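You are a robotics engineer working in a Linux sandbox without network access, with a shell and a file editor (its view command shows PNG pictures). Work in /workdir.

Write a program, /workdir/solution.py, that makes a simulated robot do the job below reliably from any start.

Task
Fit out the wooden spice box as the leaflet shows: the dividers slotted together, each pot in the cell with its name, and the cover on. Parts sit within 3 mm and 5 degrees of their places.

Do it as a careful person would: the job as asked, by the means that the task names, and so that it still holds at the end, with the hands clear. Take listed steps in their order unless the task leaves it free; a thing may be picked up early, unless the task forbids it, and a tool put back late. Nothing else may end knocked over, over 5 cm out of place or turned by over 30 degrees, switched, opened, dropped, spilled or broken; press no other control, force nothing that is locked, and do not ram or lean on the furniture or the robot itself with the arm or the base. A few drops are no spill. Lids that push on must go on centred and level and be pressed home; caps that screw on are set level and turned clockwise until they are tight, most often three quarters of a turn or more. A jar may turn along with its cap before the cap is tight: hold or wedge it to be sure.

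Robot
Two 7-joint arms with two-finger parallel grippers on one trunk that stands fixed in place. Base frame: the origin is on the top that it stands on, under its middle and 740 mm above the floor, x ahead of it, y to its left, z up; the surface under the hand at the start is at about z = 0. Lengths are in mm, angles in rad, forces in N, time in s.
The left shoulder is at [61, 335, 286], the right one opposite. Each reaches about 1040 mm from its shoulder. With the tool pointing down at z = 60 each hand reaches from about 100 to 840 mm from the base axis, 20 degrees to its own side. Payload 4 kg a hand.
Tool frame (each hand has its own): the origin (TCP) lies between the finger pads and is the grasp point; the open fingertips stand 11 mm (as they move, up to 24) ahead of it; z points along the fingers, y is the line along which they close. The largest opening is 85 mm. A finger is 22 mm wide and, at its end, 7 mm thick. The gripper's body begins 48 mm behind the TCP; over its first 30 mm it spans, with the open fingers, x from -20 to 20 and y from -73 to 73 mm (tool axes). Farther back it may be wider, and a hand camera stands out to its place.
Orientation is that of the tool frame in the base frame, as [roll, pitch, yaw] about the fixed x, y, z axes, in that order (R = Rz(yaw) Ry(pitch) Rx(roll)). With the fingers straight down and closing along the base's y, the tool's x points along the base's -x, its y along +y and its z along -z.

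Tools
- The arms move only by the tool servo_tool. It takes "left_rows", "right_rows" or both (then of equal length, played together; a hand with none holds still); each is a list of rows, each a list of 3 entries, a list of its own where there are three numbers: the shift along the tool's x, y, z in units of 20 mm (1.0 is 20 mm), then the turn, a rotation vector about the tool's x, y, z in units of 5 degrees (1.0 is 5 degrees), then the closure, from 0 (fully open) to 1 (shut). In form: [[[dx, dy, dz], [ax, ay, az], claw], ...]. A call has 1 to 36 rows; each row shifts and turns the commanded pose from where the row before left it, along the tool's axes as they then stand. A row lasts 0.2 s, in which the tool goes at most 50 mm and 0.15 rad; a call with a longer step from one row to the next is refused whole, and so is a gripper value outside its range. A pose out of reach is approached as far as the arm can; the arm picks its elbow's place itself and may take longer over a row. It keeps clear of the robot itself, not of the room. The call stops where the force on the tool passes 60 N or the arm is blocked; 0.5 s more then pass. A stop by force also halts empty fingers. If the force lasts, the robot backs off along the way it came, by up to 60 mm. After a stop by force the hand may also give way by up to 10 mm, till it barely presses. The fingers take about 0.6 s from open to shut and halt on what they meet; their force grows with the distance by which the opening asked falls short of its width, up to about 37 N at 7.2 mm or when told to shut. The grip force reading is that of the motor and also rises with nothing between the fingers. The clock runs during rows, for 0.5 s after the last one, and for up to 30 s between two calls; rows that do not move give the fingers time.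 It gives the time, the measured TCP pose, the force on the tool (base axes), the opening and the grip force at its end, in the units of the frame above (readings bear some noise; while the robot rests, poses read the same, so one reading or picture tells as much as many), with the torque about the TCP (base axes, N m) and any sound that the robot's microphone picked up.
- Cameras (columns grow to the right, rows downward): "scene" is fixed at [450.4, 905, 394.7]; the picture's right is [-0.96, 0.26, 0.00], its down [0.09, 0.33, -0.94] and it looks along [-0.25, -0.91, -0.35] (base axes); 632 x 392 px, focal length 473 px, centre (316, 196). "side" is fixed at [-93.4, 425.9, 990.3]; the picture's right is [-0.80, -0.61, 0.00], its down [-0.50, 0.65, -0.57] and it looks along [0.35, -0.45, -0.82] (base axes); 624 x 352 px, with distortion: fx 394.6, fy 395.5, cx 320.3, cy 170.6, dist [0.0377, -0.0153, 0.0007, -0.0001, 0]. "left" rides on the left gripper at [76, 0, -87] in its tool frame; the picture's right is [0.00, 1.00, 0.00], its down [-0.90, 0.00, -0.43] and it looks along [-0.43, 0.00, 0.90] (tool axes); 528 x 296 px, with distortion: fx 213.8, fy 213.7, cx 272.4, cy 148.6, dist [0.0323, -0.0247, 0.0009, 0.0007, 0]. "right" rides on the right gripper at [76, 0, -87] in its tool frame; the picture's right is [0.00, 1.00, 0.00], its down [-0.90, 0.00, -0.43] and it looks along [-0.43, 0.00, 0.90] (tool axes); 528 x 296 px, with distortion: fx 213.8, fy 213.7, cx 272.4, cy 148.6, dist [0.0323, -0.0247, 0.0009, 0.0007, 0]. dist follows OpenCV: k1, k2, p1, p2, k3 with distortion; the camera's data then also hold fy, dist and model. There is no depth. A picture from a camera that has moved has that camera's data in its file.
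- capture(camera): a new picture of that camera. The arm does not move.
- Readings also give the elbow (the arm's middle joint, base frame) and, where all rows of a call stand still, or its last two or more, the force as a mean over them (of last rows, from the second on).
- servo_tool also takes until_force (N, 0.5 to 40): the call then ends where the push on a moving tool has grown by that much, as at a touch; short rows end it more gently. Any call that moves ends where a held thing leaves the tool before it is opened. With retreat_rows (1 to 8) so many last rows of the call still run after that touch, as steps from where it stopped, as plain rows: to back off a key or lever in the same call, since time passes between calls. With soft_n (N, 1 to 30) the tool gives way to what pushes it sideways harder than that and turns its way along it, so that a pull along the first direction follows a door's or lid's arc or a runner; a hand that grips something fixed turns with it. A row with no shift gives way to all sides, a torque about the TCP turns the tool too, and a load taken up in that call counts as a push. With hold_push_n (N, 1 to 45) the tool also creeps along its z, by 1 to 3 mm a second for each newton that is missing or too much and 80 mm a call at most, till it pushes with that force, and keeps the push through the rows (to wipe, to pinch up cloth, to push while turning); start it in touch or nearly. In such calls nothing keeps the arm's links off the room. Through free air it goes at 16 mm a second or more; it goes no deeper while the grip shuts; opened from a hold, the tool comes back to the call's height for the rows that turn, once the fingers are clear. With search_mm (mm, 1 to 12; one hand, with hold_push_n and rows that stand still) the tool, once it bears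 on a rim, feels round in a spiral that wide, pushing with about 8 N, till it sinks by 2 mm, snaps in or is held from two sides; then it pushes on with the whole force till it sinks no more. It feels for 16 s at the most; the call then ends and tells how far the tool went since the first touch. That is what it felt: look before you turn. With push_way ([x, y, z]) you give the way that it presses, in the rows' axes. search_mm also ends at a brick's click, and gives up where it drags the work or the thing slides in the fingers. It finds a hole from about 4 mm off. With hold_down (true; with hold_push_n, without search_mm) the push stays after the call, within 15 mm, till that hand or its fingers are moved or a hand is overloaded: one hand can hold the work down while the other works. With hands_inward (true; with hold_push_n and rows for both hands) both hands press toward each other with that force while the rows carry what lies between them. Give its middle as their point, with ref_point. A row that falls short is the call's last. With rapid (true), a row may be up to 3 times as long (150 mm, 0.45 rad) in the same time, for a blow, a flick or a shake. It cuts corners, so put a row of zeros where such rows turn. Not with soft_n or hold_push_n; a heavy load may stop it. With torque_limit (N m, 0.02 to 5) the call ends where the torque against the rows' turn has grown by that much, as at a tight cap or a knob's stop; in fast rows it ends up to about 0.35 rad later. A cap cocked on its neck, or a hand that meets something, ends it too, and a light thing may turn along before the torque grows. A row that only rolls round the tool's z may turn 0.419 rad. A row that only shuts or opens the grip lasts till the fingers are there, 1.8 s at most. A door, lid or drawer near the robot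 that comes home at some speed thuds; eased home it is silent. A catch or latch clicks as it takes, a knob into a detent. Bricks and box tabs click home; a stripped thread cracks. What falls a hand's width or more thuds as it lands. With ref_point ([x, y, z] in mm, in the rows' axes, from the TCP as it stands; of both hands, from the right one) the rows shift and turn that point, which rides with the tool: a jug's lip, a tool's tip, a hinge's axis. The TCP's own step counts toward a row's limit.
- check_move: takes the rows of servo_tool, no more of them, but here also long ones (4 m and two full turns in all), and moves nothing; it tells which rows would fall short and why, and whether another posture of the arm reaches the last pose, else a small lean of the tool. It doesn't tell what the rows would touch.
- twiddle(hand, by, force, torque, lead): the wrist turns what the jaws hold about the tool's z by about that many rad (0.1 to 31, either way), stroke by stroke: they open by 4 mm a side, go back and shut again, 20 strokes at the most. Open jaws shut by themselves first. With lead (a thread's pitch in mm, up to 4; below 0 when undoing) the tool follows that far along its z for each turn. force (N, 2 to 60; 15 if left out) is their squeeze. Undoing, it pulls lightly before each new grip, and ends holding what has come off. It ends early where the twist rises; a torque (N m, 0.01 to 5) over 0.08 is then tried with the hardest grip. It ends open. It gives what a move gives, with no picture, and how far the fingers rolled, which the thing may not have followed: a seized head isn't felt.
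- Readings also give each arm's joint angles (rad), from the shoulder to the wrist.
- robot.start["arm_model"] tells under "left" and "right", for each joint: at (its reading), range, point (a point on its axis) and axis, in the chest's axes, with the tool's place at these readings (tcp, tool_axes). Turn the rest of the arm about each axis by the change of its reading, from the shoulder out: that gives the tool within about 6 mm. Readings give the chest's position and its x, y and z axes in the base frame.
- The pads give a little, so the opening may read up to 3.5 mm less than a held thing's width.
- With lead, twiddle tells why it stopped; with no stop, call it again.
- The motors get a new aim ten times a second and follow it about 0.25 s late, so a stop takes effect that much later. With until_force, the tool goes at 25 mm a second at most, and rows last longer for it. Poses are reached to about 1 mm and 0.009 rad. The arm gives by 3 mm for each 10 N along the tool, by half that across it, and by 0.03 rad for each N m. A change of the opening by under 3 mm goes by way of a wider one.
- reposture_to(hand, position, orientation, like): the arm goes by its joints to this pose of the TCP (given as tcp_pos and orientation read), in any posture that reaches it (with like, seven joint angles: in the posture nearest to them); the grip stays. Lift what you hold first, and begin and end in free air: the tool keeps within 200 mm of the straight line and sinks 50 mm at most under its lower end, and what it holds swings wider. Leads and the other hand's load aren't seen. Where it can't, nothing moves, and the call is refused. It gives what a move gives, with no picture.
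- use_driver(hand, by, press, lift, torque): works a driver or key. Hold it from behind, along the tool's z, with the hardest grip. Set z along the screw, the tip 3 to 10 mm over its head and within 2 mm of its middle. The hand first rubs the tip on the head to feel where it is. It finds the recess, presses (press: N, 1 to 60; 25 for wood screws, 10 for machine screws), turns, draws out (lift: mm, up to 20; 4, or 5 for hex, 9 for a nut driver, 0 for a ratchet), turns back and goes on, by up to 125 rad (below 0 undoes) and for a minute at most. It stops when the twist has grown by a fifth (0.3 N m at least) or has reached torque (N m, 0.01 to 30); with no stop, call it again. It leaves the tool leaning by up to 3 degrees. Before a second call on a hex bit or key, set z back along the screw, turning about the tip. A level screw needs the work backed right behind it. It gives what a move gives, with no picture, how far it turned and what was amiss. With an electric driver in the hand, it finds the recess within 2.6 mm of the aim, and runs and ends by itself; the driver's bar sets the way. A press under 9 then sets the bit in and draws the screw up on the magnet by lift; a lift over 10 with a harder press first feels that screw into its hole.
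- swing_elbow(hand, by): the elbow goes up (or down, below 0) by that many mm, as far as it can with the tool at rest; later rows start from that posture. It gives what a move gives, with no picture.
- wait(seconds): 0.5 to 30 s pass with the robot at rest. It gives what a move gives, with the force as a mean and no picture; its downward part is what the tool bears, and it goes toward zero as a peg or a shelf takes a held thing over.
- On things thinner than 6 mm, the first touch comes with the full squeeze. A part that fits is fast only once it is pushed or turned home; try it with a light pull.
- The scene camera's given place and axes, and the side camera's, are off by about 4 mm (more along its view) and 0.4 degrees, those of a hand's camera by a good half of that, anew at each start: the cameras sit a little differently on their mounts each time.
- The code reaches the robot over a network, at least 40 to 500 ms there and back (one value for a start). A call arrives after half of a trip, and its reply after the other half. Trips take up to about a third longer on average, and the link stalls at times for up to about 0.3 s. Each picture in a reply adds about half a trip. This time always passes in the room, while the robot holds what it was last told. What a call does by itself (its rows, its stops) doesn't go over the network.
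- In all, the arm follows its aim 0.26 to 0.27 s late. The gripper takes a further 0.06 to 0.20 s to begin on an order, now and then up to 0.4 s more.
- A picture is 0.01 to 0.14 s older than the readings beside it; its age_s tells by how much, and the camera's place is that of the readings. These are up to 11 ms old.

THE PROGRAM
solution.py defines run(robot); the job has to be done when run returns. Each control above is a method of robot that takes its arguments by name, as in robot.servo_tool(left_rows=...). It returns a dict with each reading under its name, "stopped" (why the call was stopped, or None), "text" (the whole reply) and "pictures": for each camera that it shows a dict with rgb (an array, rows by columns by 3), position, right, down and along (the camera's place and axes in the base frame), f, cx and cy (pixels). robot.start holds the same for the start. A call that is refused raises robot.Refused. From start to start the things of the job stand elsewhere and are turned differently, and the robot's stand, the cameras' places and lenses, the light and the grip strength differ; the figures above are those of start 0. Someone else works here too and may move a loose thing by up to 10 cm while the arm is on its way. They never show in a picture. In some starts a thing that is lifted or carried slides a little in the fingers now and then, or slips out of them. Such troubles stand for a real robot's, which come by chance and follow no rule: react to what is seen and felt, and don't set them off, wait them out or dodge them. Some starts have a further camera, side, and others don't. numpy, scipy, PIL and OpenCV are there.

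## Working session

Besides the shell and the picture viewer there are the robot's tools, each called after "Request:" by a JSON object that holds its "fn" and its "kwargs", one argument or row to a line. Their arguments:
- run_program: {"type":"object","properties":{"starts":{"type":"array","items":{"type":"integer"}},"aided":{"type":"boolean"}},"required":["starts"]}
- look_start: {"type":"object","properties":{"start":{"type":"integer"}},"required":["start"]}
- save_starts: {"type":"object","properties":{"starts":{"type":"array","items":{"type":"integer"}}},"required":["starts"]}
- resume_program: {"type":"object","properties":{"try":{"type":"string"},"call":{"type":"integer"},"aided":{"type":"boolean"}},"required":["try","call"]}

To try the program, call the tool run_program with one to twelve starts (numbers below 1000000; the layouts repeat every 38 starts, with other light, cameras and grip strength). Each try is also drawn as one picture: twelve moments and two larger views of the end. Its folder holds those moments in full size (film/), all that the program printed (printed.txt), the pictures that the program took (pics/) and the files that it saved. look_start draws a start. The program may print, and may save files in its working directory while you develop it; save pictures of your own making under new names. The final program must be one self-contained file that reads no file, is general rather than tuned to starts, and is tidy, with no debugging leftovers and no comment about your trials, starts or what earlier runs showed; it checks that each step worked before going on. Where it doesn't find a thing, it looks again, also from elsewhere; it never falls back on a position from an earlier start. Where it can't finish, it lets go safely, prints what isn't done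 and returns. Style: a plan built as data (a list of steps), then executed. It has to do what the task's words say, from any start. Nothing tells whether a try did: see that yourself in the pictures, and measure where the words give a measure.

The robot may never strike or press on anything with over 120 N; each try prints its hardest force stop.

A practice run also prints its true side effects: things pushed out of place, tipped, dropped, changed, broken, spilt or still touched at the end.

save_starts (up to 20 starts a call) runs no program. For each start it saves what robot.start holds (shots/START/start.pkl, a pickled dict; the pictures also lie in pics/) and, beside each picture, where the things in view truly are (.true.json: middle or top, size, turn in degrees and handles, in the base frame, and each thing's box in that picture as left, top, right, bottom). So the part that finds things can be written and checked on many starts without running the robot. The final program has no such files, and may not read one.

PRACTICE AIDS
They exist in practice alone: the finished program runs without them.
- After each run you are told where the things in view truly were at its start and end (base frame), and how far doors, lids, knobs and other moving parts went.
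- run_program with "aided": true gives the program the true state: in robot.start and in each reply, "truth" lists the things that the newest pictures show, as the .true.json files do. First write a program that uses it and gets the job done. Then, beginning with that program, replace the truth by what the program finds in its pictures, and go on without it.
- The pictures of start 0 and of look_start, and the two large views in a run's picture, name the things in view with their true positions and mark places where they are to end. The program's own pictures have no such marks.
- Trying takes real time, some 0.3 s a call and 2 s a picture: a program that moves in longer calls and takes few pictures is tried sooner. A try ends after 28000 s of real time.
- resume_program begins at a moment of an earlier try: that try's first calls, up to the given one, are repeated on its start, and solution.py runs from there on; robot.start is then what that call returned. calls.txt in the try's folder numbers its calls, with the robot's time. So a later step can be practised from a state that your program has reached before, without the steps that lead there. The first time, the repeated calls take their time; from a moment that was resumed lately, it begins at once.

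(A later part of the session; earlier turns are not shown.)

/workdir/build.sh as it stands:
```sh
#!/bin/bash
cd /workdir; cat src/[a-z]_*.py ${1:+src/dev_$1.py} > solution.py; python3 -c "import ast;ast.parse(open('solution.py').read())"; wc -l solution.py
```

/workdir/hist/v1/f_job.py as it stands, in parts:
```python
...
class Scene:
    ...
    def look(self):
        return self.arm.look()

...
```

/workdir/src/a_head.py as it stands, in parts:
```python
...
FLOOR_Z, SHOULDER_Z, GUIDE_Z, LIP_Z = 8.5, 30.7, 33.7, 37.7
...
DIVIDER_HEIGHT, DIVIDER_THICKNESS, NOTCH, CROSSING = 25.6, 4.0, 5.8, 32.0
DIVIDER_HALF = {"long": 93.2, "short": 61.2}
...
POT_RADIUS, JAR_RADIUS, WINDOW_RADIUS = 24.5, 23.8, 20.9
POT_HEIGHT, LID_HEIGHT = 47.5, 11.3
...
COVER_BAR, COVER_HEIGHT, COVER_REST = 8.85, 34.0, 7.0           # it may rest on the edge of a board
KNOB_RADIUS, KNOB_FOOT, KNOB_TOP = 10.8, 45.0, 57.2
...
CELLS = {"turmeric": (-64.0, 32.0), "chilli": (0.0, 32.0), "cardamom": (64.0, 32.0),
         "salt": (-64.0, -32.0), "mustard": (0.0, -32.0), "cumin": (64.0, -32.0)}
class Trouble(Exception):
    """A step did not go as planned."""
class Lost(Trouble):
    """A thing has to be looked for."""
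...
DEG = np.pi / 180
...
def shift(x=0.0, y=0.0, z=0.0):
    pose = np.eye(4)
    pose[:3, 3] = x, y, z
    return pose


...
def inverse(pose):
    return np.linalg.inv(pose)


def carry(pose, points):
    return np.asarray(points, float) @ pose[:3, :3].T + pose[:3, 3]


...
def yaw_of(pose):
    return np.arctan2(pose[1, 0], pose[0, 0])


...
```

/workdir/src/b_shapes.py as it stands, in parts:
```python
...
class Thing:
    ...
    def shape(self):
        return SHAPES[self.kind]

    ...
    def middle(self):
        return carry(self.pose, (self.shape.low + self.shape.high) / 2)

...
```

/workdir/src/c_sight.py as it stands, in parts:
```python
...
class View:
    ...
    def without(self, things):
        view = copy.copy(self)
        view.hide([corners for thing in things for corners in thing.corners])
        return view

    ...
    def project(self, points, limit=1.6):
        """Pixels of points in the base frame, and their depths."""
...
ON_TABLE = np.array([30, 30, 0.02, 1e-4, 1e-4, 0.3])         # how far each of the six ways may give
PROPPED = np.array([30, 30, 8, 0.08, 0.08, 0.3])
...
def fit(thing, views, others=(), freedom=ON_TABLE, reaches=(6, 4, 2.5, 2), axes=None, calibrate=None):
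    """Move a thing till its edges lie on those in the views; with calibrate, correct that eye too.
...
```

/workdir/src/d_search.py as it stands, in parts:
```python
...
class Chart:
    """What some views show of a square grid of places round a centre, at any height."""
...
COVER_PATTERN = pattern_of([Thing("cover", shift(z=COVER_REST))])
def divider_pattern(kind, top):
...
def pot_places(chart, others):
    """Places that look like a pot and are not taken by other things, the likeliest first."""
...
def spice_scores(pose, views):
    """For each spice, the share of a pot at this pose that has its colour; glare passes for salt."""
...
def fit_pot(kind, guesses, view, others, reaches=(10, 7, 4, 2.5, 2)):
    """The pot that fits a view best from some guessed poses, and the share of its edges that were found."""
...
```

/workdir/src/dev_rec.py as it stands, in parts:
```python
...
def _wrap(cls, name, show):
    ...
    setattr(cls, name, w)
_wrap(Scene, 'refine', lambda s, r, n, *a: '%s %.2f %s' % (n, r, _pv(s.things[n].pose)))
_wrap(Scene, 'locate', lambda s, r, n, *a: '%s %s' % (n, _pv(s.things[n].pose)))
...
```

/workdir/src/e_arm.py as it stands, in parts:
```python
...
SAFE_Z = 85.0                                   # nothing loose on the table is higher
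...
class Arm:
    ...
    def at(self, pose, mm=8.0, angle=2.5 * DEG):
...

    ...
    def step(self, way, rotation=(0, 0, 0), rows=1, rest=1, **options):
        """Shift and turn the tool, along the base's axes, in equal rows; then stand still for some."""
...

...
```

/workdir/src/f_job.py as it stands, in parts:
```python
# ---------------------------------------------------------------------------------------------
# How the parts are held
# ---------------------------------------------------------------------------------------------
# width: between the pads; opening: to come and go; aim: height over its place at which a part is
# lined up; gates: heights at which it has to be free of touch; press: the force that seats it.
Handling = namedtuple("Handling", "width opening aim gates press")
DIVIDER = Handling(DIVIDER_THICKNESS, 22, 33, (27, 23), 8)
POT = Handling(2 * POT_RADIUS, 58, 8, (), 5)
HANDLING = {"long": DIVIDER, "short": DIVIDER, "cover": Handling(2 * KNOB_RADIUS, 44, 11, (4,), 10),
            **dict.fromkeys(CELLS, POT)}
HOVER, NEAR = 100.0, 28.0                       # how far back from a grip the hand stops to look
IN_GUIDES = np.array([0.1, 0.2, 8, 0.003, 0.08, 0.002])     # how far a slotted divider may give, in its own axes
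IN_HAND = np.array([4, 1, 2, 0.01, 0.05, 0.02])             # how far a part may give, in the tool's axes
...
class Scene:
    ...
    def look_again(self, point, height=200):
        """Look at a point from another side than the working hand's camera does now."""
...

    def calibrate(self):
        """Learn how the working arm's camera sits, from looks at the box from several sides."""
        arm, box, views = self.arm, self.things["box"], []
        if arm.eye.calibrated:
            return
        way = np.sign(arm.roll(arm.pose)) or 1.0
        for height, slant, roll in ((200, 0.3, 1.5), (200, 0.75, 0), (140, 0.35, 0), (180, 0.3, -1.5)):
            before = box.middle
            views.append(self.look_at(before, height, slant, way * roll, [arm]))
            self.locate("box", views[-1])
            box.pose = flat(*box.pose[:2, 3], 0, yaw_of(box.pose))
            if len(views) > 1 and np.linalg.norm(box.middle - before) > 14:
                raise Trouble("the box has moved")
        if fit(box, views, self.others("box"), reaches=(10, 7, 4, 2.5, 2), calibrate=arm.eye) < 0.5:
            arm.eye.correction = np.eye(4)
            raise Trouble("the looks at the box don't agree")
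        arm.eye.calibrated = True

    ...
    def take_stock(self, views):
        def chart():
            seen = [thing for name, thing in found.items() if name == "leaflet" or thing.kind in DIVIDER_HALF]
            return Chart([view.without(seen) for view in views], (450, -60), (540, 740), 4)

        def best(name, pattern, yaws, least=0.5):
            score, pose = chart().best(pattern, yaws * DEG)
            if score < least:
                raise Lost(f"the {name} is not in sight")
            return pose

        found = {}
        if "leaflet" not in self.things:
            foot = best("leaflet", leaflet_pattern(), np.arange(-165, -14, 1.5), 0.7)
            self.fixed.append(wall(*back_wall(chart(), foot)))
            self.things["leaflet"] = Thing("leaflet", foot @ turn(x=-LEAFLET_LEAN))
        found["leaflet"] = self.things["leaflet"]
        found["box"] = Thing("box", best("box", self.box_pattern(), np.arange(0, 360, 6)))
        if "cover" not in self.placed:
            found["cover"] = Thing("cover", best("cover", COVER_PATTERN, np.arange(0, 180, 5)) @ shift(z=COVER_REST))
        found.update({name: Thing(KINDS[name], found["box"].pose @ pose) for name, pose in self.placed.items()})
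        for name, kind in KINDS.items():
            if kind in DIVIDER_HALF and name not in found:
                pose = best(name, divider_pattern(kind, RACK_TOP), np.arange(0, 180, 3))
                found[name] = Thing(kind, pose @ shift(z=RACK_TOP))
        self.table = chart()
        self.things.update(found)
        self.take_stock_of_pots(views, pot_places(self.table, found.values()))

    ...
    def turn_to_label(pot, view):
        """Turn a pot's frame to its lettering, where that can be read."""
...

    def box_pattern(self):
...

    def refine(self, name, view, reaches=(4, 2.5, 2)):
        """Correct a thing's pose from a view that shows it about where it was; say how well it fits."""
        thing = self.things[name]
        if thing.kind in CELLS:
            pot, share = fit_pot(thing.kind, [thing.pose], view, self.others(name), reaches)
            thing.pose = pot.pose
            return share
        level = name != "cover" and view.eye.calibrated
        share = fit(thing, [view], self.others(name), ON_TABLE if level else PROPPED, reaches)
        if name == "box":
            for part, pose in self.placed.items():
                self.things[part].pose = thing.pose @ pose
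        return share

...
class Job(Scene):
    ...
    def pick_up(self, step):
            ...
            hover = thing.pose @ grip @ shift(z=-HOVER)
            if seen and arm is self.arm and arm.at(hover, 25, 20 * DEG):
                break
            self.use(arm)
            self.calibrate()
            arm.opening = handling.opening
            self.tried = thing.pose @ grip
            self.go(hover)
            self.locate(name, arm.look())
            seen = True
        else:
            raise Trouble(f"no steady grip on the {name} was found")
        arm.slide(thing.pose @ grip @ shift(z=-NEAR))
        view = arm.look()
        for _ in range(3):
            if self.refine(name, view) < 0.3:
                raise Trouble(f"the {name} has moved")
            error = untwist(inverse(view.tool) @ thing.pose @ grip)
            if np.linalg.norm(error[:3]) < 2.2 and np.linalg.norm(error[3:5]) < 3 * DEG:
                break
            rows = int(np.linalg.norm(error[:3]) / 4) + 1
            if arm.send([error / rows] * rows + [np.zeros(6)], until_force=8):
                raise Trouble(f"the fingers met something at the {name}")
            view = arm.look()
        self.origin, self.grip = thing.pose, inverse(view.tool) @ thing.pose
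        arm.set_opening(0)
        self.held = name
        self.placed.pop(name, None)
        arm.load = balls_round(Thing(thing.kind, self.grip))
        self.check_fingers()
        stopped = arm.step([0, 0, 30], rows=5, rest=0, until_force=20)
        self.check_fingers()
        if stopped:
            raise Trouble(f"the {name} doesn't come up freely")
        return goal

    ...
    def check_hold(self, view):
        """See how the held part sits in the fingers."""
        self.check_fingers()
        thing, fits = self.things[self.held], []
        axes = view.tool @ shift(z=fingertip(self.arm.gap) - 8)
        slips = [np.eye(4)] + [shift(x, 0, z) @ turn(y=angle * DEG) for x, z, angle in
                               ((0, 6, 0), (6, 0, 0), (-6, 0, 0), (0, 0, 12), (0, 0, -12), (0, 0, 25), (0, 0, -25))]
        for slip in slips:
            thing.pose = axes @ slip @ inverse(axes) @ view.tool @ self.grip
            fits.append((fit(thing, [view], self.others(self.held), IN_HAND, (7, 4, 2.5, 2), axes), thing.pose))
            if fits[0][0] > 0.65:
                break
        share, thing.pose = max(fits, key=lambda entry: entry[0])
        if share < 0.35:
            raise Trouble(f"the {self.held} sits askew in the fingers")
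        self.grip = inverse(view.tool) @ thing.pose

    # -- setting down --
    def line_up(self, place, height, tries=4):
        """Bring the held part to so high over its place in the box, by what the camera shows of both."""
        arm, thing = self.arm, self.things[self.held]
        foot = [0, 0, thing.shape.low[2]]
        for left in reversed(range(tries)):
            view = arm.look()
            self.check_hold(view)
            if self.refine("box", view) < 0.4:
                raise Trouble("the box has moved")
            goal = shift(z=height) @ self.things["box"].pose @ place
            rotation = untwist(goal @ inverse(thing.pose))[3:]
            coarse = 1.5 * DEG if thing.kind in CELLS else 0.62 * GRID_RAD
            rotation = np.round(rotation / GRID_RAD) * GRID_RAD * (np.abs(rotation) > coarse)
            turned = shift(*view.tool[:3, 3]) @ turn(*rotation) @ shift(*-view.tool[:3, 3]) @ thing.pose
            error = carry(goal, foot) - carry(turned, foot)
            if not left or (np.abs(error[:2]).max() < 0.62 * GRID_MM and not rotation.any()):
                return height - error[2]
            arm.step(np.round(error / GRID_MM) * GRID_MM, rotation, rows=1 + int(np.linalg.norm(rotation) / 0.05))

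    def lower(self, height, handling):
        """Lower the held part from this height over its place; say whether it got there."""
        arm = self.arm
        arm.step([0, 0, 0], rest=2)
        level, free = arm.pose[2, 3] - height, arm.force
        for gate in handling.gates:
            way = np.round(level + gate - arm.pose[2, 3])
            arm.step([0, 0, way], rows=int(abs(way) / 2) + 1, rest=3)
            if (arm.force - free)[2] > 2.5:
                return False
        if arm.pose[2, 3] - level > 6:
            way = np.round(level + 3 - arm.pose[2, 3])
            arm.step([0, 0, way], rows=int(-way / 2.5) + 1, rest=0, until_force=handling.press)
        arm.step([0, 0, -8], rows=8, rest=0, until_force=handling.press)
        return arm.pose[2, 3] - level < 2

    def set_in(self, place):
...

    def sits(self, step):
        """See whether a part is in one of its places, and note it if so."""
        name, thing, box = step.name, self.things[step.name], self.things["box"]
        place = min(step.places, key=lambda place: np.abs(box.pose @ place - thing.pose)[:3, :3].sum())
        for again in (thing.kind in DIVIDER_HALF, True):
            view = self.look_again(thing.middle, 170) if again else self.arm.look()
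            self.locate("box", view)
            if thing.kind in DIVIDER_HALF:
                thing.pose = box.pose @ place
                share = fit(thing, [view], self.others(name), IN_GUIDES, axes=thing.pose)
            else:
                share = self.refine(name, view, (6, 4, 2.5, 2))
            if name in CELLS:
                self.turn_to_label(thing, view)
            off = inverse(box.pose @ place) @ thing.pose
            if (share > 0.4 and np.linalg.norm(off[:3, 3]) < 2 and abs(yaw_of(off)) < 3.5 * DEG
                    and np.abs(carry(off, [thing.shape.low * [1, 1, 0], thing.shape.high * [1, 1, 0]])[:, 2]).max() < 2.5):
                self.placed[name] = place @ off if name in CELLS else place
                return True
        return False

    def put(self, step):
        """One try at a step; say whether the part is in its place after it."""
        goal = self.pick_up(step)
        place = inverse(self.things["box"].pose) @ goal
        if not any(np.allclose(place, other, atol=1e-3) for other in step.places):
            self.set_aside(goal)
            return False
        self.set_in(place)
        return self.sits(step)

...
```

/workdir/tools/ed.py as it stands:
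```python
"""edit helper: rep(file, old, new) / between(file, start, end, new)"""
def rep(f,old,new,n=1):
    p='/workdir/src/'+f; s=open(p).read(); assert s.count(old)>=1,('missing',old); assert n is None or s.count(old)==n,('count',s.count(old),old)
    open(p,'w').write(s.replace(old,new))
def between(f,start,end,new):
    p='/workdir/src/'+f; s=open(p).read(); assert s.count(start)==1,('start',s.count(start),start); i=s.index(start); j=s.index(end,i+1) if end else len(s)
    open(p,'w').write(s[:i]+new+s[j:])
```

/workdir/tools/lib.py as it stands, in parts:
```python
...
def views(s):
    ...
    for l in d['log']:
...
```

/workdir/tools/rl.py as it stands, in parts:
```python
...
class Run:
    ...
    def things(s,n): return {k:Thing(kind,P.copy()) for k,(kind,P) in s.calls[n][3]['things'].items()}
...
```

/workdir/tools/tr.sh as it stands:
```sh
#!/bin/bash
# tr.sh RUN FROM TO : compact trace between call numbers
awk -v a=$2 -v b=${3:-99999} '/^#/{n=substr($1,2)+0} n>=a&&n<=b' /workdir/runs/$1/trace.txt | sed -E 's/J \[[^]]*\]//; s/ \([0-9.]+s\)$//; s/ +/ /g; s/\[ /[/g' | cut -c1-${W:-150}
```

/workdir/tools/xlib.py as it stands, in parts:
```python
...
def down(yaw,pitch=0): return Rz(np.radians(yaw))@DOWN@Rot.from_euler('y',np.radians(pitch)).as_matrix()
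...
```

```bash
cd /workdir/tools && python3 - <<'E'
from ed import *
f='f_job.py'
between(f,'# width: between the pads','HOVER, NEAR','''# width: between the pads; opening: to come and go; aim: height over its place at which a part is
# lined up; gates: heights at which it has to be free of touch; press: the force that seats it;
# slack: how far over its place it may seem to be when it is down.
Handling = namedtuple("Handling", "width opening aim gates press slack")
DIVIDER = Handling(DIVIDER_THICKNESS, 22, 33, (27, 23), 8, 2.5)
POT = Handling(2 * POT_RADIUS, 58, 8, (), 5, 7)
HANDLING = {"long": DIVIDER, "short": DIVIDER, "cover": Handling(2 * KNOB_RADIUS, 44, 11, (4,), 10, 2.5),
            **dict.fromkeys(CELLS, POT)}
''')
rep(f,'return arm.pose[2, 3] - level < 2\n','return arm.pose[2, 3] - level < handling.slack\n')
between(f,'    def refine(self','\n\n# ------','''    def refine(self, name, view, reaches=(4, 2.5, 2), least=0.0):
        """Correct a thing's pose from a view, unless less than a share of its edges fit; give that share."""
        thing, others = copy.copy(self.things[name]), self.others(name)
        if name in CELLS:
            thing, share = fit_pot(name, [thing.pose], view, others, reaches)
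        else:
            level = name != "cover" and view.eye.calibrated
            share = fit(thing, [view], others, ON_TABLE if level else PROPPED, reaches)
        if share >= least:
            self.move(name, thing.pose)
        return share

    def move(self, name, pose):
        """Note a thing's new pose; the box takes along what is in it."""
        self.things[name].pose = pose
        if name == "box":
            for part, place in self.placed.items():
                self.things[part].pose = pose @ place

    def locate_pot(self, name, view):
        pot, others = self.things[name], self.others(name)
        if self.refine(name, view, (7, 4, 2.5, 2), least=0.5) < 0.5:
            places = pot_places(Chart([view.without([self.things["leaflet"]])], pot.middle[:2], 170, 3), others)
            for found, share in (find_pot(view, place, others, name) for place in places[:2]):
                unmoved = np.linalg.norm(found.middle - pot.middle) < 10
                if share > 0.3 and unmoved or share > 0.45 and spice_scores(found.pose, [view])[name] > 0.1:
                    pot.pose = found.pose
                    break
            else:
                raise Lost(f"the {name} is not where it was")
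        self.turn_to_label(pot, view)

    def locate(self, name, view):
        """Find a thing in a close view, though it may have been moved by a hand's width."""
        if name in CELLS:
            return self.locate_pot(name, view)
        thing = self.things[name]
        before = thing.pose
        fits = [(self.refine(name, view, (6, 4, 2.5, 2)), thing.pose)]
        if fits[0][0] < 0.65 or thing.kind in DIVIDER_HALF:
            pattern = (self.box_pattern() if name == "box" else COVER_PATTERN if name == "cover"
                       else divider_pattern(thing.kind, before[2, 3]))
            alike = [other for other in self.others(name) if {thing.kind, other.kind} <= set(DIVIDER_HALF)]
            hidden = alike + [self.things[other] for other in (self.held, "leaflet") if other not in (None, "cover")]
            guess = Chart([view.without(hidden)], before[:2, 3], 240, 3).best(
                pattern, yaw_of(before) + np.arange(-45, 46, 3) * DEG)[1]
            self.move(name, shift(z=COVER_REST if name == "cover" else before[2, 3]) @ guess)
            fits.append((self.refine(name, view, (12, 8, 5, 3, 2)), thing.pose))
        share, pose = max(fits, key=lambda entry: entry[0])
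        self.move(name, pose if share > 0.45 else before)
        if share <= 0.45:
            raise Lost(f"the {name} is not where it was")

    def find(self, name, view):
        """Locate a thing in a view, or else from higher up and another side."""
        try:
            self.locate(name, view)
        except Lost:
            self.locate(name, self.look_again(self.things[name].middle, 290))
''')
rep(f,'''            self.locate(name, arm.look())
''','''            self.find(name, arm.look())
''')
rep(f,'''            self.locate("box", views[-1])
''','''            self.find("box", views[-1])
''')
rep(f,'''            self.check_hold(view)
            self.locate("box", view)
            if np.linalg.norm((box.pose @ place @ inverse(self.grip) - pose)[:3, 3]) < 12:
                break
''','''            self.check_hold(view)
            self.find("box", view)
            if arm.at(shift(z=SAFE_Z + 15 - foot) @ box.pose @ place @ inverse(self.grip), 20, 20 * DEG):
                break
        else:
            raise Trouble(f"the {name} doesn't get over its place")
''')
rep(f,'''            if self.refine("box", view) < 0.4:
''','''            if self.refine("box", view, least=0.6) < 0.25:
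''')
rep(f,'''            raise Trouble(f"the {self.held} sits askew in the fingers")
        self.grip = inverse(view.tool) @ thing.pose
''','''            raise Trouble(f"the {self.held} sits askew in the fingers")
        if self.held in CELLS:                  # its glass mirrors too much for small changes to be believed
            ends = [view.project(carry(pose, [[0, 0, 0], [0, 0, POT_HEIGHT]]))[0]
                    for pose in (thing.pose, view.tool @ self.grip)]
            if np.abs(ends[0] - ends[1]).max() < 2.5:
                thing.pose = view.tool @ self.grip
        self.grip = inverse(view.tool) @ thing.pose
''')
rep(f,'''        self.origin, self.grip = thing.pose, inverse(view.tool) @ thing.pose
''','''        self.origin, self.grip = thing.pose, inverse(view.tool) @ thing.pose
        if name in CELLS:
            self.grip = shift(y=-carry(inverse(view.tool), thing.middle)[1]) @ self.grip
''')
between(f,'    def sits(self','    def put(self','''    def sits(self, step):
        """See whether a part is in one of its places, and note it if so."""
        name, thing, box = step.name, self.things[step.name], self.things["box"]
        place = min(step.places, key=lambda place: np.abs(box.pose @ place - thing.pose)[:3, :3].sum())
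        ends = np.array([thing.shape.low, thing.shape.high, thing.shape.high * [1, -1, 1]]) * [1, 1, 0]
        for again in (thing.kind in DIVIDER_HALF, True):
            view = self.look_again(thing.middle, 170) if again else self.arm.look()
            if name != "cover":
                self.find("box", view)
            if thing.kind in DIVIDER_HALF:
                thing.pose = box.pose @ place
                share = fit(thing, [view], self.others(name), IN_GUIDES, axes=thing.pose)
            else:
                share = self.refine(name, view, (6, 4, 2.5, 2))
            if name in CELLS:
                self.turn_to_label(thing, view)
            off = inverse(box.pose @ place) @ thing.pose
            if (share > 0.4 and np.hypot(*off[:2, 3]) < (4 if name == "cover" else 2.2)
                    and abs(yaw_of(off)) < 3.5 * DEG and np.abs(carry(off, ends)[:, 2]).max() < 2.5):
                self.placed[name] = place @ off if name in CELLS else place
                return True
        return False

''')
rep(f,'''        found["box"] = Thing("box", best("box", self.box_pattern(), np.arange(0, 360, 6)))
        if "cover" not in self.placed:
            found["cover"] = Thing("cover", best("cover", COVER_PATTERN, np.arange(0, 180, 5)) @ shift(z=COVER_REST))
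''','''        found["cover"] = Thing("cover", best("cover", COVER_PATTERN, np.arange(0, 180, 5)) @ shift(z=COVER_REST))
        if "box" in self.things and np.linalg.norm((found["cover"].middle - self.things["box"].middle)[:2]) < 70:
            found["box"] = self.things["box"]
            found["cover"].pose[2, 3] = SHOULDER_Z + 4
        else:
            found["box"] = Thing("box", best("box", self.box_pattern(), np.arange(0, 360, 6)))
''')
rep('dev_rec.py',"_wrap(Scene, 'refine', lambda s, r, n, *a:","_wrap(Scene, 'refine', lambda s, r, n, *a:")
E
cd ..; ./build.sh rec; cp -r src hist/v2
```

```text
1754 solution.py
```

Request:
{"fn": "run_program", "kwargs": {
  "starts": [13,19,27,6],
  "aided": true
}}

```text
start 13: the program ran to its end; ended at 799 s after 346 calls; force stops 0; side effects: none; picture: runs/013_start13/film.png
truly, at the start (base frame, mm): wooden spice box middle [185.0, -80.0, 19.0], turned -90.0 degrees; long divider middle [271.0, 395.0, 25.0], turned -89.0 degrees; short divider middle [223.0, 394.0, 25.0], turned -89.0 degrees; short divider middle [319.0, 396.0, 25.0], turned -89.0 degrees; turmeric pot middle [208.0, -241.0, 36.0], turned -126.0 degrees; chilli pot middle [404.0, -313.0, 24.0], turned 0.0 degrees; cardamom pot middle [340.0, -141.0, 24.0], turned -43.0 degrees; salt pot middle [196.0, -526.0, 25.0], turned 1.0 degrees; mustard pot middle [378.0, -437.0, 24.0], turned 46.0 degrees; cumin pot middle [120.0, -419.0, 24.0], turned 96.0 degrees; glazed cover middle [100.0, 153.0, 36.0], turned -173.0 degrees; spice box leaflet middle [492.0, -25.0, 133.0], turned -88.0 degrees; jar board middle [265.0, -350.0, 6.0], turned -90.0 degrees
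truly, at the end (base frame, mm): wooden spice box middle [185.0, -80.0, 19.0], turned -90.0 degrees; long divider middle [264.0, 389.0, 34.0], turned -88.0 degrees; short divider middle [222.0, 394.0, 25.0], turned -89.0 degrees; short divider middle [318.0, 396.0, 25.0], turned -89.0 degrees; turmeric pot middle [208.0, -241.0, 36.0], turned -126.0 degrees; chilli pot middle [404.0, -313.0, 24.0], turned 0.0 degrees; cardamom pot middle [340.0, -141.0, 24.0], turned -43.0 degrees; salt pot middle [196.0, -526.0, 25.0], turned 1.0 degrees; mustard pot middle [378.0, -437.0, 24.0], turned 46.0 degrees; cumin pot middle [120.0, -419.0, 24.0], turned 96.0 degrees; glazed cover middle [100.0, 153.0, 36.0], turned -173.0 degrees
a pot is not in sight
a pot is not in sight
long divider: not all things were found
long divider: the left arm fell short
long divider: the left arm fell short
long divider: the left arm fell short
long divider: the left arm fell short
long divider: the left arm fell short
long divider: the left arm fell short
long divider: the left arm fell short
Not done: long divider, left divider, right divider, turmeric, chilli, cardamom, salt, mustard, cumin, cover
clock 799 calls 346 cpu 134

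start 19: the program ran to its end; ended at 394 s after 152 calls; force stops 0; side effects: none; picture: runs/013_start19/film.png
truly, at the start (base frame, mm): wooden spice box middle [185.0, 20.0, 19.0], turned -90.0 degrees; long divider middle [273.0, 488.0, 25.0], turned -93.0 degrees; short divider middle [225.0, 491.0, 25.0], turned -93.0 degrees; short divider middle [320.0, 485.0, 25.0], turned -93.0 degrees; turmeric pot middle [269.0, -404.0, 28.0], turned -5.0 degrees; chilli pot middle [250.0, -298.0, 36.0], turned 1.0 degrees; cardamom pot middle [189.0, -420.0, 24.0], turned -105.0 degrees; salt pot middle [331.0, -56.0, 24.0], turned 0.0 degrees; mustard pot middle [223.0, -134.0, 36.0], turned -98.0 degrees; cumin pot middle [112.0, -235.0, 24.0], turned -132.0 degrees; glazed cover middle [411.0, 446.0, 36.0], turned -94.0 degrees; spice box leaflet middle [487.0, 59.0, 133.0], turned -89.0 degrees; jar board middle [265.0, -250.0, 6.0], turned -90.0 degrees; divider board middle [266.0, 368.0, 11.0], turned -93.0 degrees
truly, at the end (base frame, mm): wooden spice box middle [185.0, 20.0, 19.0], turned -90.0 degrees; long divider middle [185.0, 20.0, 21.0], turned 90.0 degrees; short divider middle [186.0, 52.0, 21.0], turned -180.0 degrees; short divider middle [320.0, 485.0, 25.0], turned -93.0 degrees; turmeric pot middle [269.0, -404.0, 28.0], turned -5.0 degrees; chilli pot middle [250.0, -298.0, 36.0], turned 1.0 degrees; cardamom pot middle [189.0, -420.0, 24.0], turned -105.0 degrees; salt pot middle [331.0, -56.0, 24.0], turned 0.0 degrees; mustard pot middle [223.0, -134.0, 36.0], turned -98.0 degrees; cumin pot middle [112.0, -235.0, 24.0], turned -132.0 degrees; glazed cover middle [411.0, 446.0, 36.0], turned -94.0 degrees
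The long divider is in its place.
The left divider is in its place.
right divider: no hand can move the right divider
right divider: no hand can move the right divider
right divider: no hand can move the right divider
right divider: no hand can move the right divider
right divider: no hand can move the right divider
right divider: no hand can move the right divider
right divider: no hand can move the right divider
right divider: no hand can move the right divider
Not done: right divider, turmeric, chilli, cardamom, salt, mustard, cumin, cover
clock 394 calls 152 cpu 83

start 27: the program ran to its end; ended at 876 s after 504 calls; force stops 0; side effects: none; picture: runs/013_start27/film.png
truly, at the start (base frame, mm): wooden spice box middle [231.0, -140.0, 19.0], turned -87.0 degrees; long divider middle [323.0, 352.0, 25.0], turned -92.0 degrees; short divider middle [275.0, 354.0, 25.0], turned -92.0 degrees; short divider middle [371.0, 350.0, 25.0], turned -92.0 degrees; turmeric pot middle [444.0, -352.0, 24.0], turned 13.0 degrees; chilli pot middle [179.0, -454.0, 25.0], turned 88.0 degrees; cardamom pot middle [257.0, -563.0, 24.0], turned -129.0 degrees; salt pot middle [361.0, -388.0, 36.0], turned 93.0 degrees; mustard pot middle [348.0, -309.0, 36.0], turned 56.0 degrees; cumin pot middle [183.0, -342.0, 24.0], turned -93.0 degrees; glazed cover middle [214.0, 119.0, 39.0], turned -90.0 degrees; spice box leaflet middle [536.0, -82.0, 133.0], turned -93.0 degrees; jar board middle [315.0, -400.0, 6.0], turned -90.0 degrees; divider board middle [318.0, 232.0, 11.0], turned -92.0 degrees
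truly, at the end (base frame, mm): wooden spice box middle [231.0, -140.0, 19.0], turned -87.0 degrees; long divider middle [231.0, -140.0, 21.0], turned 93.0 degrees; short divider middle [229.0, -108.0, 21.0], turned 3.0 degrees; short divider middle [233.0, -172.0, 21.0], turned -177.0 degrees; turmeric pot middle [259.0, -75.0, 32.0], turned -91.0 degrees; chilli pot middle [263.0, -137.0, 32.0], turned -87.0 degrees; cardamom pot middle [267.0, -202.0, 32.0], turned -87.0 degrees; salt pot middle [197.0, -79.0, 32.0], turned -87.0 degrees; mustard pot middle [198.0, -142.0, 32.0], turned -87.0 degrees; cumin pot middle [203.0, -206.0, 32.0], turned -88.0 degrees; glazed cover middle [231.0, -141.0, 61.0], turned -87.0 degrees; jar board middle [315.0, -400.0, 6.0], turned -90.0 degrees
The long divider is in its place.
The left divider is in its place.
right divider: the left arm fell short
right divider: the left arm fell short
right divider: the left arm fell short
The right divider is in its place.
The turmeric is in its place.
The chilli is in its place.
The cardamom is in its place.
The salt is in its place.
The mustard is in its place.
The cumin is in its place.
The cover is in its place.
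clock 876 calls 504 cpu 145

start 6: the program ran to its end; ended at 790 s after 387 calls; force stops 0; side effects: none; picture: runs/013_start6/film.png
truly, at the start (base frame, mm): wooden spice box middle [331.0, -131.0, 19.0], turned -86.0 degrees; long divider middle [415.0, 350.0, 25.0], turned -90.0 degrees; short divider middle [367.0, 350.0, 25.0], turned -90.0 degrees; short divider middle [463.0, 350.0, 25.0], turned -90.0 degrees; turmeric pot middle [303.0, -301.0, 24.0], turned 147.0 degrees; chilli pot middle [369.0, -545.0, 30.0], turned -57.0 degrees; cardamom pot middle [484.0, -219.0, 25.0], turned -5.0 degrees; salt pot middle [268.0, -436.0, 24.0], turned -118.0 degrees; mustard pot middle [480.0, -551.0, 29.0], turned -102.0 degrees; cumin pot middle [472.0, -117.0, 24.0], turned 126.0 degrees; glazed cover middle [244.0, 145.0, 36.0], turned -27.0 degrees; spice box leaflet middle [646.0, -73.0, 133.0], turned -89.0 degrees; jar board middle [415.0, -400.0, 6.0], turned -90.0 degrees; divider board middle [415.0, 230.0, 11.0], turned -90.0 degrees
truly, at the end (base frame, mm): wooden spice box middle [331.0, -130.0, 19.0], turned -86.0 degrees; long divider middle [331.0, -130.0, 21.0], turned 94.0 degrees; short divider middle [329.0, -98.0, 21.0], turned -176.0 degrees; short divider middle [334.0, -162.0, 21.0], turned -176.0 degrees; turmeric pot middle [358.0, -64.0, 32.0], turned -87.0 degrees; chilli pot middle [362.0, -127.0, 32.0], turned -85.0 degrees; cardamom pot middle [368.0, -192.0, 32.0], turned -85.0 degrees; salt pot middle [295.0, -70.0, 32.0], turned -84.0 degrees; mustard pot middle [298.0, -132.0, 32.0], turned -85.0 degrees; cumin pot middle [304.0, -196.0, 32.0], turned -86.0 degrees; glazed cover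 middle [332.0, -131.0, 61.0], turned -86.0 degrees; jar board middle [415.0, -400.0, 6.0], turned -90.0 degrees
The long divider is in its place.
The left divider is in its place.
The right divider is in its place.
The turmeric is in its place.
The chilli is in its place.
cardamom: the right arm fell short
cardamom: the right arm fell short
The cardamom is in its place.
The salt is in its place.
The mustard is in its place.
The cumin is in its place.
The cover is in its place.
clock 790 calls 387 cpu 132
```

```bash
cd /workdir; sed -i 's/^awk -v a/[ -n "$J" ] \&\& X="s\/JJ\/\/" || X="s\/J \\\\[[^]]*\\\\]\/\/"\nawk -v a/; s/sed -E .s\/J \\\[\[^\]\]\*\\\]\/\/; /sed -E "$X" | sed -E '"'"'/' tools/tr.sh; cat tools/tr.sh; grep -n "fell short" runs/013_start13/trace.txt | head -3;  J=1 W=175 tools/tr.sh 013_start13 100 150 | grep -v refine | head -60
```

```text
#!/bin/bash
# tr.sh RUN FROM TO : compact trace between call numbers
[ -n "$J" ] && X="s/JJ//" || X="s/J \\[[^]]*\\]//"
awk -v a=$2 -v b=${3:-99999} '/^#/{n=substr($1,2)+0} n>=a&&n<=b' /workdir/runs/$1/trace.txt | sed -E "$X" | sed -E 's/ \([0-9.]+s\)$//; s/ +/ /g; s/\[ /[/g' | cut -c1-${W:-150}
#100 264s look_at>go>go l[17] [231.1 -258.6 140.7] F [-0.1 -0.1 0.2] gap 85.3 J [1.4 0.9 0.3 1.1 -0.3 1.2 -0.4] 
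#101 264s PIC left take_stock>take_stock_of_pots>look_at
#102 267s look_at>go>go l[3] [227.1 -262.7 142.8] F [0.4 0.4 0.4] gap 85.3 J [1.4 0.9 0.3 1.1 -0.3 1.2 -0.4] 
#103 267s PIC left take_stock_of_pots>look_again>look_at
#104 273s use>go>go l[17] [438. -42.3 699.1] F [-0.6 -0.6 -0.5] gap 85.3 J [1.4 -0.1 0.6 1.1 0.1 1. -0. ] 
#105 275s look_at>go>go r[10] [415.8 -342.4 146.4] F [0.9 -0.3 -0.4] gap 85.4 J [-0.2 0.3 -0.2 2. 0.1 0.8 -1.1] 
#106 275s PIC right take_stock>take_stock_of_pots>look_at
#107 280s look_at>go>go r[10] [437.7 -311.8 140.9] F [0.6 -0.2 -1.1] gap 85.4 J [-0.3 0.4 -0.4 2. 0.2 0.8 -0.3] 
#108 280s PIC right take_stock_of_pots>look_again>look_at
#109 284s look_at>go>go r[9] [365.3 -118. 142.9] F [-0.7 0.3 0.6] gap 85.4 J [0.1 0.5 -0.7 2. 0.4 0.8 -0.3] 
#110 284s PIC right take_stock>take_stock_of_pots>look_at
#111 289s look_at>go>go r[13] [221.1 -547.8 141.8] F [0.3 0.3 0.1] gap 85.4 J [-1. 0.2 -0.1 2.3 0. 0.7 0.2] 
#112 289s PIC right take_stock>take_stock_of_pots>look_at
#113 293s look_at>go>go r[8] [410.3 -436.6 144. ] F [0.1 -0.1 -0.4] gap 85.4 J [-0.6 0.4 -0.3 2. 0.2 0.8 0.1] 
#114 293s PIC right take_stock>take_stock_of_pots>look_at
 survey 
 leaflet [394. -20. 0. -88.5 30. ]
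 cover [98. 148. 7. 5. 0.]
 box [186. -76. 0. -90. 0.]
 long divider [274. 388. 37.6 90. 0. ]
 left divider [318. 392. 37.6 96. 0. ]
 right divider [226. 392. 37.6 90. 0. ]
 cumin [120.1 -418.9 -0. 96. 0. ]
 turmeric [208.4 -239. 12. -126. 0. ]
 chilli [403.7 -312. 0. -0.1 0. ]
 cardamom [339.7 -140.3 0. -43.5 0. ]
 salt [195.1 -501.9 24.5 -88.6 90. ]
 mustard [377.7 -435.9 0. 45.1 0. ]
 plan long divider left tool [274. 376.7 47.1] lean 20
#115 304s use>go>go r[14] [351.4 -523.1 429.6] F [0.2 0.8 0.3] gap 85.4 J [-0.6 0.1 -0. 1.4 0. 1.7 -1. ] 
#116 309s pick_up>go>go l[19] [273.1 410.1 142.8] F [-1. 0.5 0. ] gap 22.3 J [1.5 -1.2 1.3 2.3 0.8 1.3 1. ] 
#117 313s pick_up>go>go l[0] [273.3 410.3 142.8] F [0.2 0.4 0.3] gap 22.3 J [1.8 -0.3 2.4 2.3 -0.1 0.8 2.3] 
#118 313s PIC left carry_out>put>pick_up
 locate long divider [270.7 395. 37.6 91.3 0. ]
 plan long divider left tool [270.9 383.8 47.1] lean 20
#119 315s put>pick_up>slide l[5] [270.9 390.8 71.8] F [-0.6 0.2 -0.4] gap 22.3 J [1.9 -0.5 2.5 2.4 0. 0.5 2.2] 
#120 315s PIC left carry_out>put>pick_up
#121 318s carry_out>put>pick_up l[8] [273.6 385.1 47.5] F [-0.1 -0.5 0.3] gap 22.3 J [2. -0.6 2.6 2.5 0.1 0.4 2.1] 
#122 318s PIC left carry_out>put>pick_up
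#123 320s carry_out>put>pick_up l[2] [271.4 384.2 46.6] F [-0.7 0.8 0.5] gap 22.3 J [2. -0.6 2.6 2.5 0.1 0.4 2.1] 
#124 320s PIC left carry_out>put>pick_up
#125 322s put>pick_up>set_opening l[1] [271.6 384.3 46.6] F [1.1 -0.8 -0.3] gap 3.9 J [2. -0.6 2.6 2.5 0.1 0.4 2.1] 
#126 324s put>pick_up>step l[5] [271.2 385.2 75.5] F [0. -0.1 -0.3] gap 3.9 J [1.9 -0.5 2.5 2.4 0. 0.5 2.2] 
#127 329s set_in>go>go l[19] [267.7 -26.7 137.2] F [0.1 -0.8 0.1] gap 3.9 J [3.1 -0.9 1.6 2.2 1.2 0.8 -0.5] 
#128 330s set_in>go>go l[0] [267.9 -25.6 137.2] F [-0.9 -0.7 -0.3] gap 3.9 J [3.1 -0.9 1.7 2.2 1.2 0.8 -0.5] 
#129 331s set_in>go>go l[5] [267.5 -26.5 137.3] F [-0.9 0.3 0.2] gap 3.9 J [3.1 -0.9 1.6 2.2 1.2 0.8 -0.5] 
#130 332s set_in>go>go l[0] [267.7 -26.3 137.3] F [-0.1 0. -1.2] gap 3.9 J [3.1 -0.9 1.7 2.2 1.2 0.8 -0.5] 
#131 333s set_in>go>go l[5] [267.7 -27.6 138. ] F [-0.2 -0.5 -0.9] gap 3.9 J [3.1 -0.9 1.7 2.2 1.2 0.8 -0.5] 
#132 334s set_in>go>go l[0] [267.6 -27.6 138. ] F [-0.1 0.7 -0.6] gap 3.9 J [3.1 -0.9 1.7 2.2 1.2 0.8 -0.5] 
#133 336s carry_out>recover>step l[1] [267.7 -27.6 138. ] F [0.1 0. -0.2] gap 3.9 J [3.1 -0.9 1.7 2.2 1.2 0.8 -0.5] 
#134 338s carry_out>recover>step l[7] [267.7 -27.6 138. ] F [0.9 0.4 -1. ] gap 3.9 J [3.1 -0.9 1.7 2.2 1.2 0.8 -0.5] 
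#135 342s set_aside>go>go l[15] [266.7 384.2 127. ] F [-0.6 -0.1 0.5] gap 3.9 J [1.6 -1.3 1.2 2.4 0.9 1.3 0.7] 
#136 346s set_aside>go>go l[0] [267.1 384. 127. ] F [-0.2 -0.8 0.1] gap 3.9 J [1.8 -0.3 2.4 2.4 -0.1 0.7 2.2] 
#137 346s PIC left carry_out>recover>set_aside
 check_hold grip [-13.5 0.1 4.9 0.2 -19.9 -0.1]
#138 348s recover>set_aside>slide l[3] [272.9 386. 117.6] F [0.1 0. -0.1] gap 3.9 J [1.8 -0.4 2.4 2.4 -0.1 0.7 2.2] 
#139 351s recover>set_aside>step l[12] [273.3 387.4 63.5] F [-0.9 -0.1 0. ] gap 3.9 J [1.9 -0.6 2.5 2.5 0. 0.4 2.1] 
#140 354s recover>set_aside>step l[16] [272.4 385.7 46.6] F [-0.3 1. 1.6] gap 3.9 J [2. -0.6 2.6 2.5 0.1 0.4 2.1] STOP stopped in row 13 (left hand): the force on the tool cha
#141 356s set_aside>let_go>set_opening l[1] [272.8 385.9 46.5] F [0.4 0.1 0.1] gap 21.9 J [2. -0.6 2.6 2.5 0.1 0.4 2.1] 
#142 358s recover>set_aside>let_go l[5] [273.8 396. 107.5] F [-0.4 0.5 0. ] gap 21.9 J [1.8 -0.4 2.4 2.4 -0. 0.6 2.2] 
```

```bash
cd /workdir; ls; wc -l src/*; ls runs 2>/dev/null | tail -20; cat src/a_head.py
```

```text
build.sh
hist
pics
runs
shots
solution.py
src
start0
tmp
tools
  124 src/a_head.py
  169 src/b_shapes.py
  240 src/c_sight.py
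  228 src/d_search.py
   65 src/dev_collect.py
   62 src/dev_ins.py
   81 src/dev_rec.py
  283 src/e_arm.py
  629 src/f_job.py
 1881 total
008_start13
008_start4
009_start1
009_start12
009_start19
009_start27
009_start3
009_start30
009_start6
009_start8
010_start2
010_start7
011_start2
011_start7
012_start2
012_start4
013_start13
013_start19
013_start27
013_start6
"""Fit out the spice box: slot the dividers in, set the six pots in their cells, put the cover on.

Everything is found with the hand cameras. Poses are 4 x 4 matrices in the base frame, lengths
are in mm and angles in rad. The job is the list PLAN at the end of this file.
"""
import copy
import itertools
from collections import namedtuple

import cv2
import numpy as np
from scipy.ndimage import gaussian_filter1d, maximum_filter
from scipy.optimize import linear_sum_assignment
from scipy.spatial.transform import Rotation

# ---------------------------------------------------------------------------------------------
# The parts. The frames of the box, the cover and the pots lie in the middle of their undersides,
# that of a divider in the middle of its top edge; x runs along the long side or the lettering.
# ---------------------------------------------------------------------------------------------
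BOX_OUTER, BOX_LIP, BOX_INNER = (103.8, 71.8), (98.25, 66.25), (94.1, 62.1)     # half sizes
FLOOR_Z, SHOULDER_Z, GUIDE_Z, LIP_Z = 8.5, 30.7, 33.7, 37.7
DOT_RADIUS, DOT_OFFSET = 12.2, -0.95
DIVIDER_HEIGHT, DIVIDER_THICKNESS, NOTCH, CROSSING = 25.6, 4.0, 5.8, 32.0
DIVIDER_HALF = {"long": 93.2, "short": 61.2}
BOARD_Z = 12.0
RACK_TOP = BOARD_Z + DIVIDER_HEIGHT
POT_RADIUS, JAR_RADIUS, WINDOW_RADIUS = 24.5, 23.8, 20.9
POT_HEIGHT, LID_HEIGHT = 47.5, 11.3
COVER_TOP, COVER_WINDOW, COVER_INNER = (103.4, 71.4), (88.3, 56.4), (99.5, 67.2)
COVER_BAR, COVER_HEIGHT, COVER_REST = 8.85, 34.0, 7.0           # it may rest on the edge of a board
KNOB_RADIUS, KNOB_FOOT, KNOB_TOP = 10.8, 45.0, 57.2
LEAFLET_HALF, LEAFLET_SLOPE, LEAFLET_LEAN = 210.0, 306.0, np.radians(30)
CELLS = {"turmeric": (-64.0, 32.0), "chilli": (0.0, 32.0), "cardamom": (64.0, 32.0),
         "salt": (-64.0, -32.0), "mustard": (0.0, -32.0), "cumin": (64.0, -32.0)}


class Trouble(Exception):
    """A step did not go as planned."""


class Lost(Trouble):
    """A thing has to be looked for."""


class Dropped(Lost):
    """The fingers don't hold what they should."""


# ---------------------------------------------------------------------------------------------
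# Geometry
# ---------------------------------------------------------------------------------------------
DEG = np.pi / 180
DOWN = np.diag([-1.0, 1.0, -1.0, 1.0])


def shift(x=0.0, y=0.0, z=0.0):
    pose = np.eye(4)
    pose[:3, 3] = x, y, z
    return pose


def turn(x=0.0, y=0.0, z=0.0):
    pose = np.eye(4)
    pose[:3, :3] = cv2.Rodrigues(np.array([x, y, z], float))[0]
    return pose


def twist(six):
    """The pose of a shift and a rotation vector."""
    return shift(*six[:3]) @ turn(*six[3:])


def untwist(pose):
    return np.r_[pose[:3, 3], Rotation.from_matrix(pose[:3, :3]).as_rotvec()]


def inverse(pose):
    return np.linalg.inv(pose)


def carry(pose, points):
    return np.asarray(points, float) @ pose[:3, :3].T + pose[:3, 3]


def unit(vectors):
    return vectors / (np.linalg.norm(vectors, axis=-1, keepdims=True) + 1e-12)


def wrap(angle):
    return (angle + np.pi) % (2 * np.pi) - np.pi


def yaw_of(pose):
    return np.arctan2(pose[1, 0], pose[0, 0])


def tilt_of(pose):
    return np.arccos(np.clip(pose[2, 2], -1, 1))


def flat(x, y, z, yaw):
    return shift(x, y, z) @ turn(z=yaw)


def pointing_down(point, yaw, lean=0.0):
    """A tool pose; a positive lean swings the fingers toward the camera's side."""
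    return flat(*point, yaw) @ DOWN @ turn(y=lean)


def heading(tool):
    """The turn about the vertical of one or more tool poses, which may lean."""
    return np.arctan2(-tool[..., 1, 0] - tool[..., 0, 1], tool[..., 1, 1] - tool[..., 0, 0])


def yaw_and_swing(tool):
    """Split a tool's orientation into its turn about the vertical and its lean."""
    yaw = heading(tool)
    return yaw, untwist(DOWN @ turn(z=-yaw) @ tool)[3:]


def grid(*axes):
    return np.stack(np.meshgrid(*axes, indexing="ij"), -1).reshape(-1, len(axes))
```

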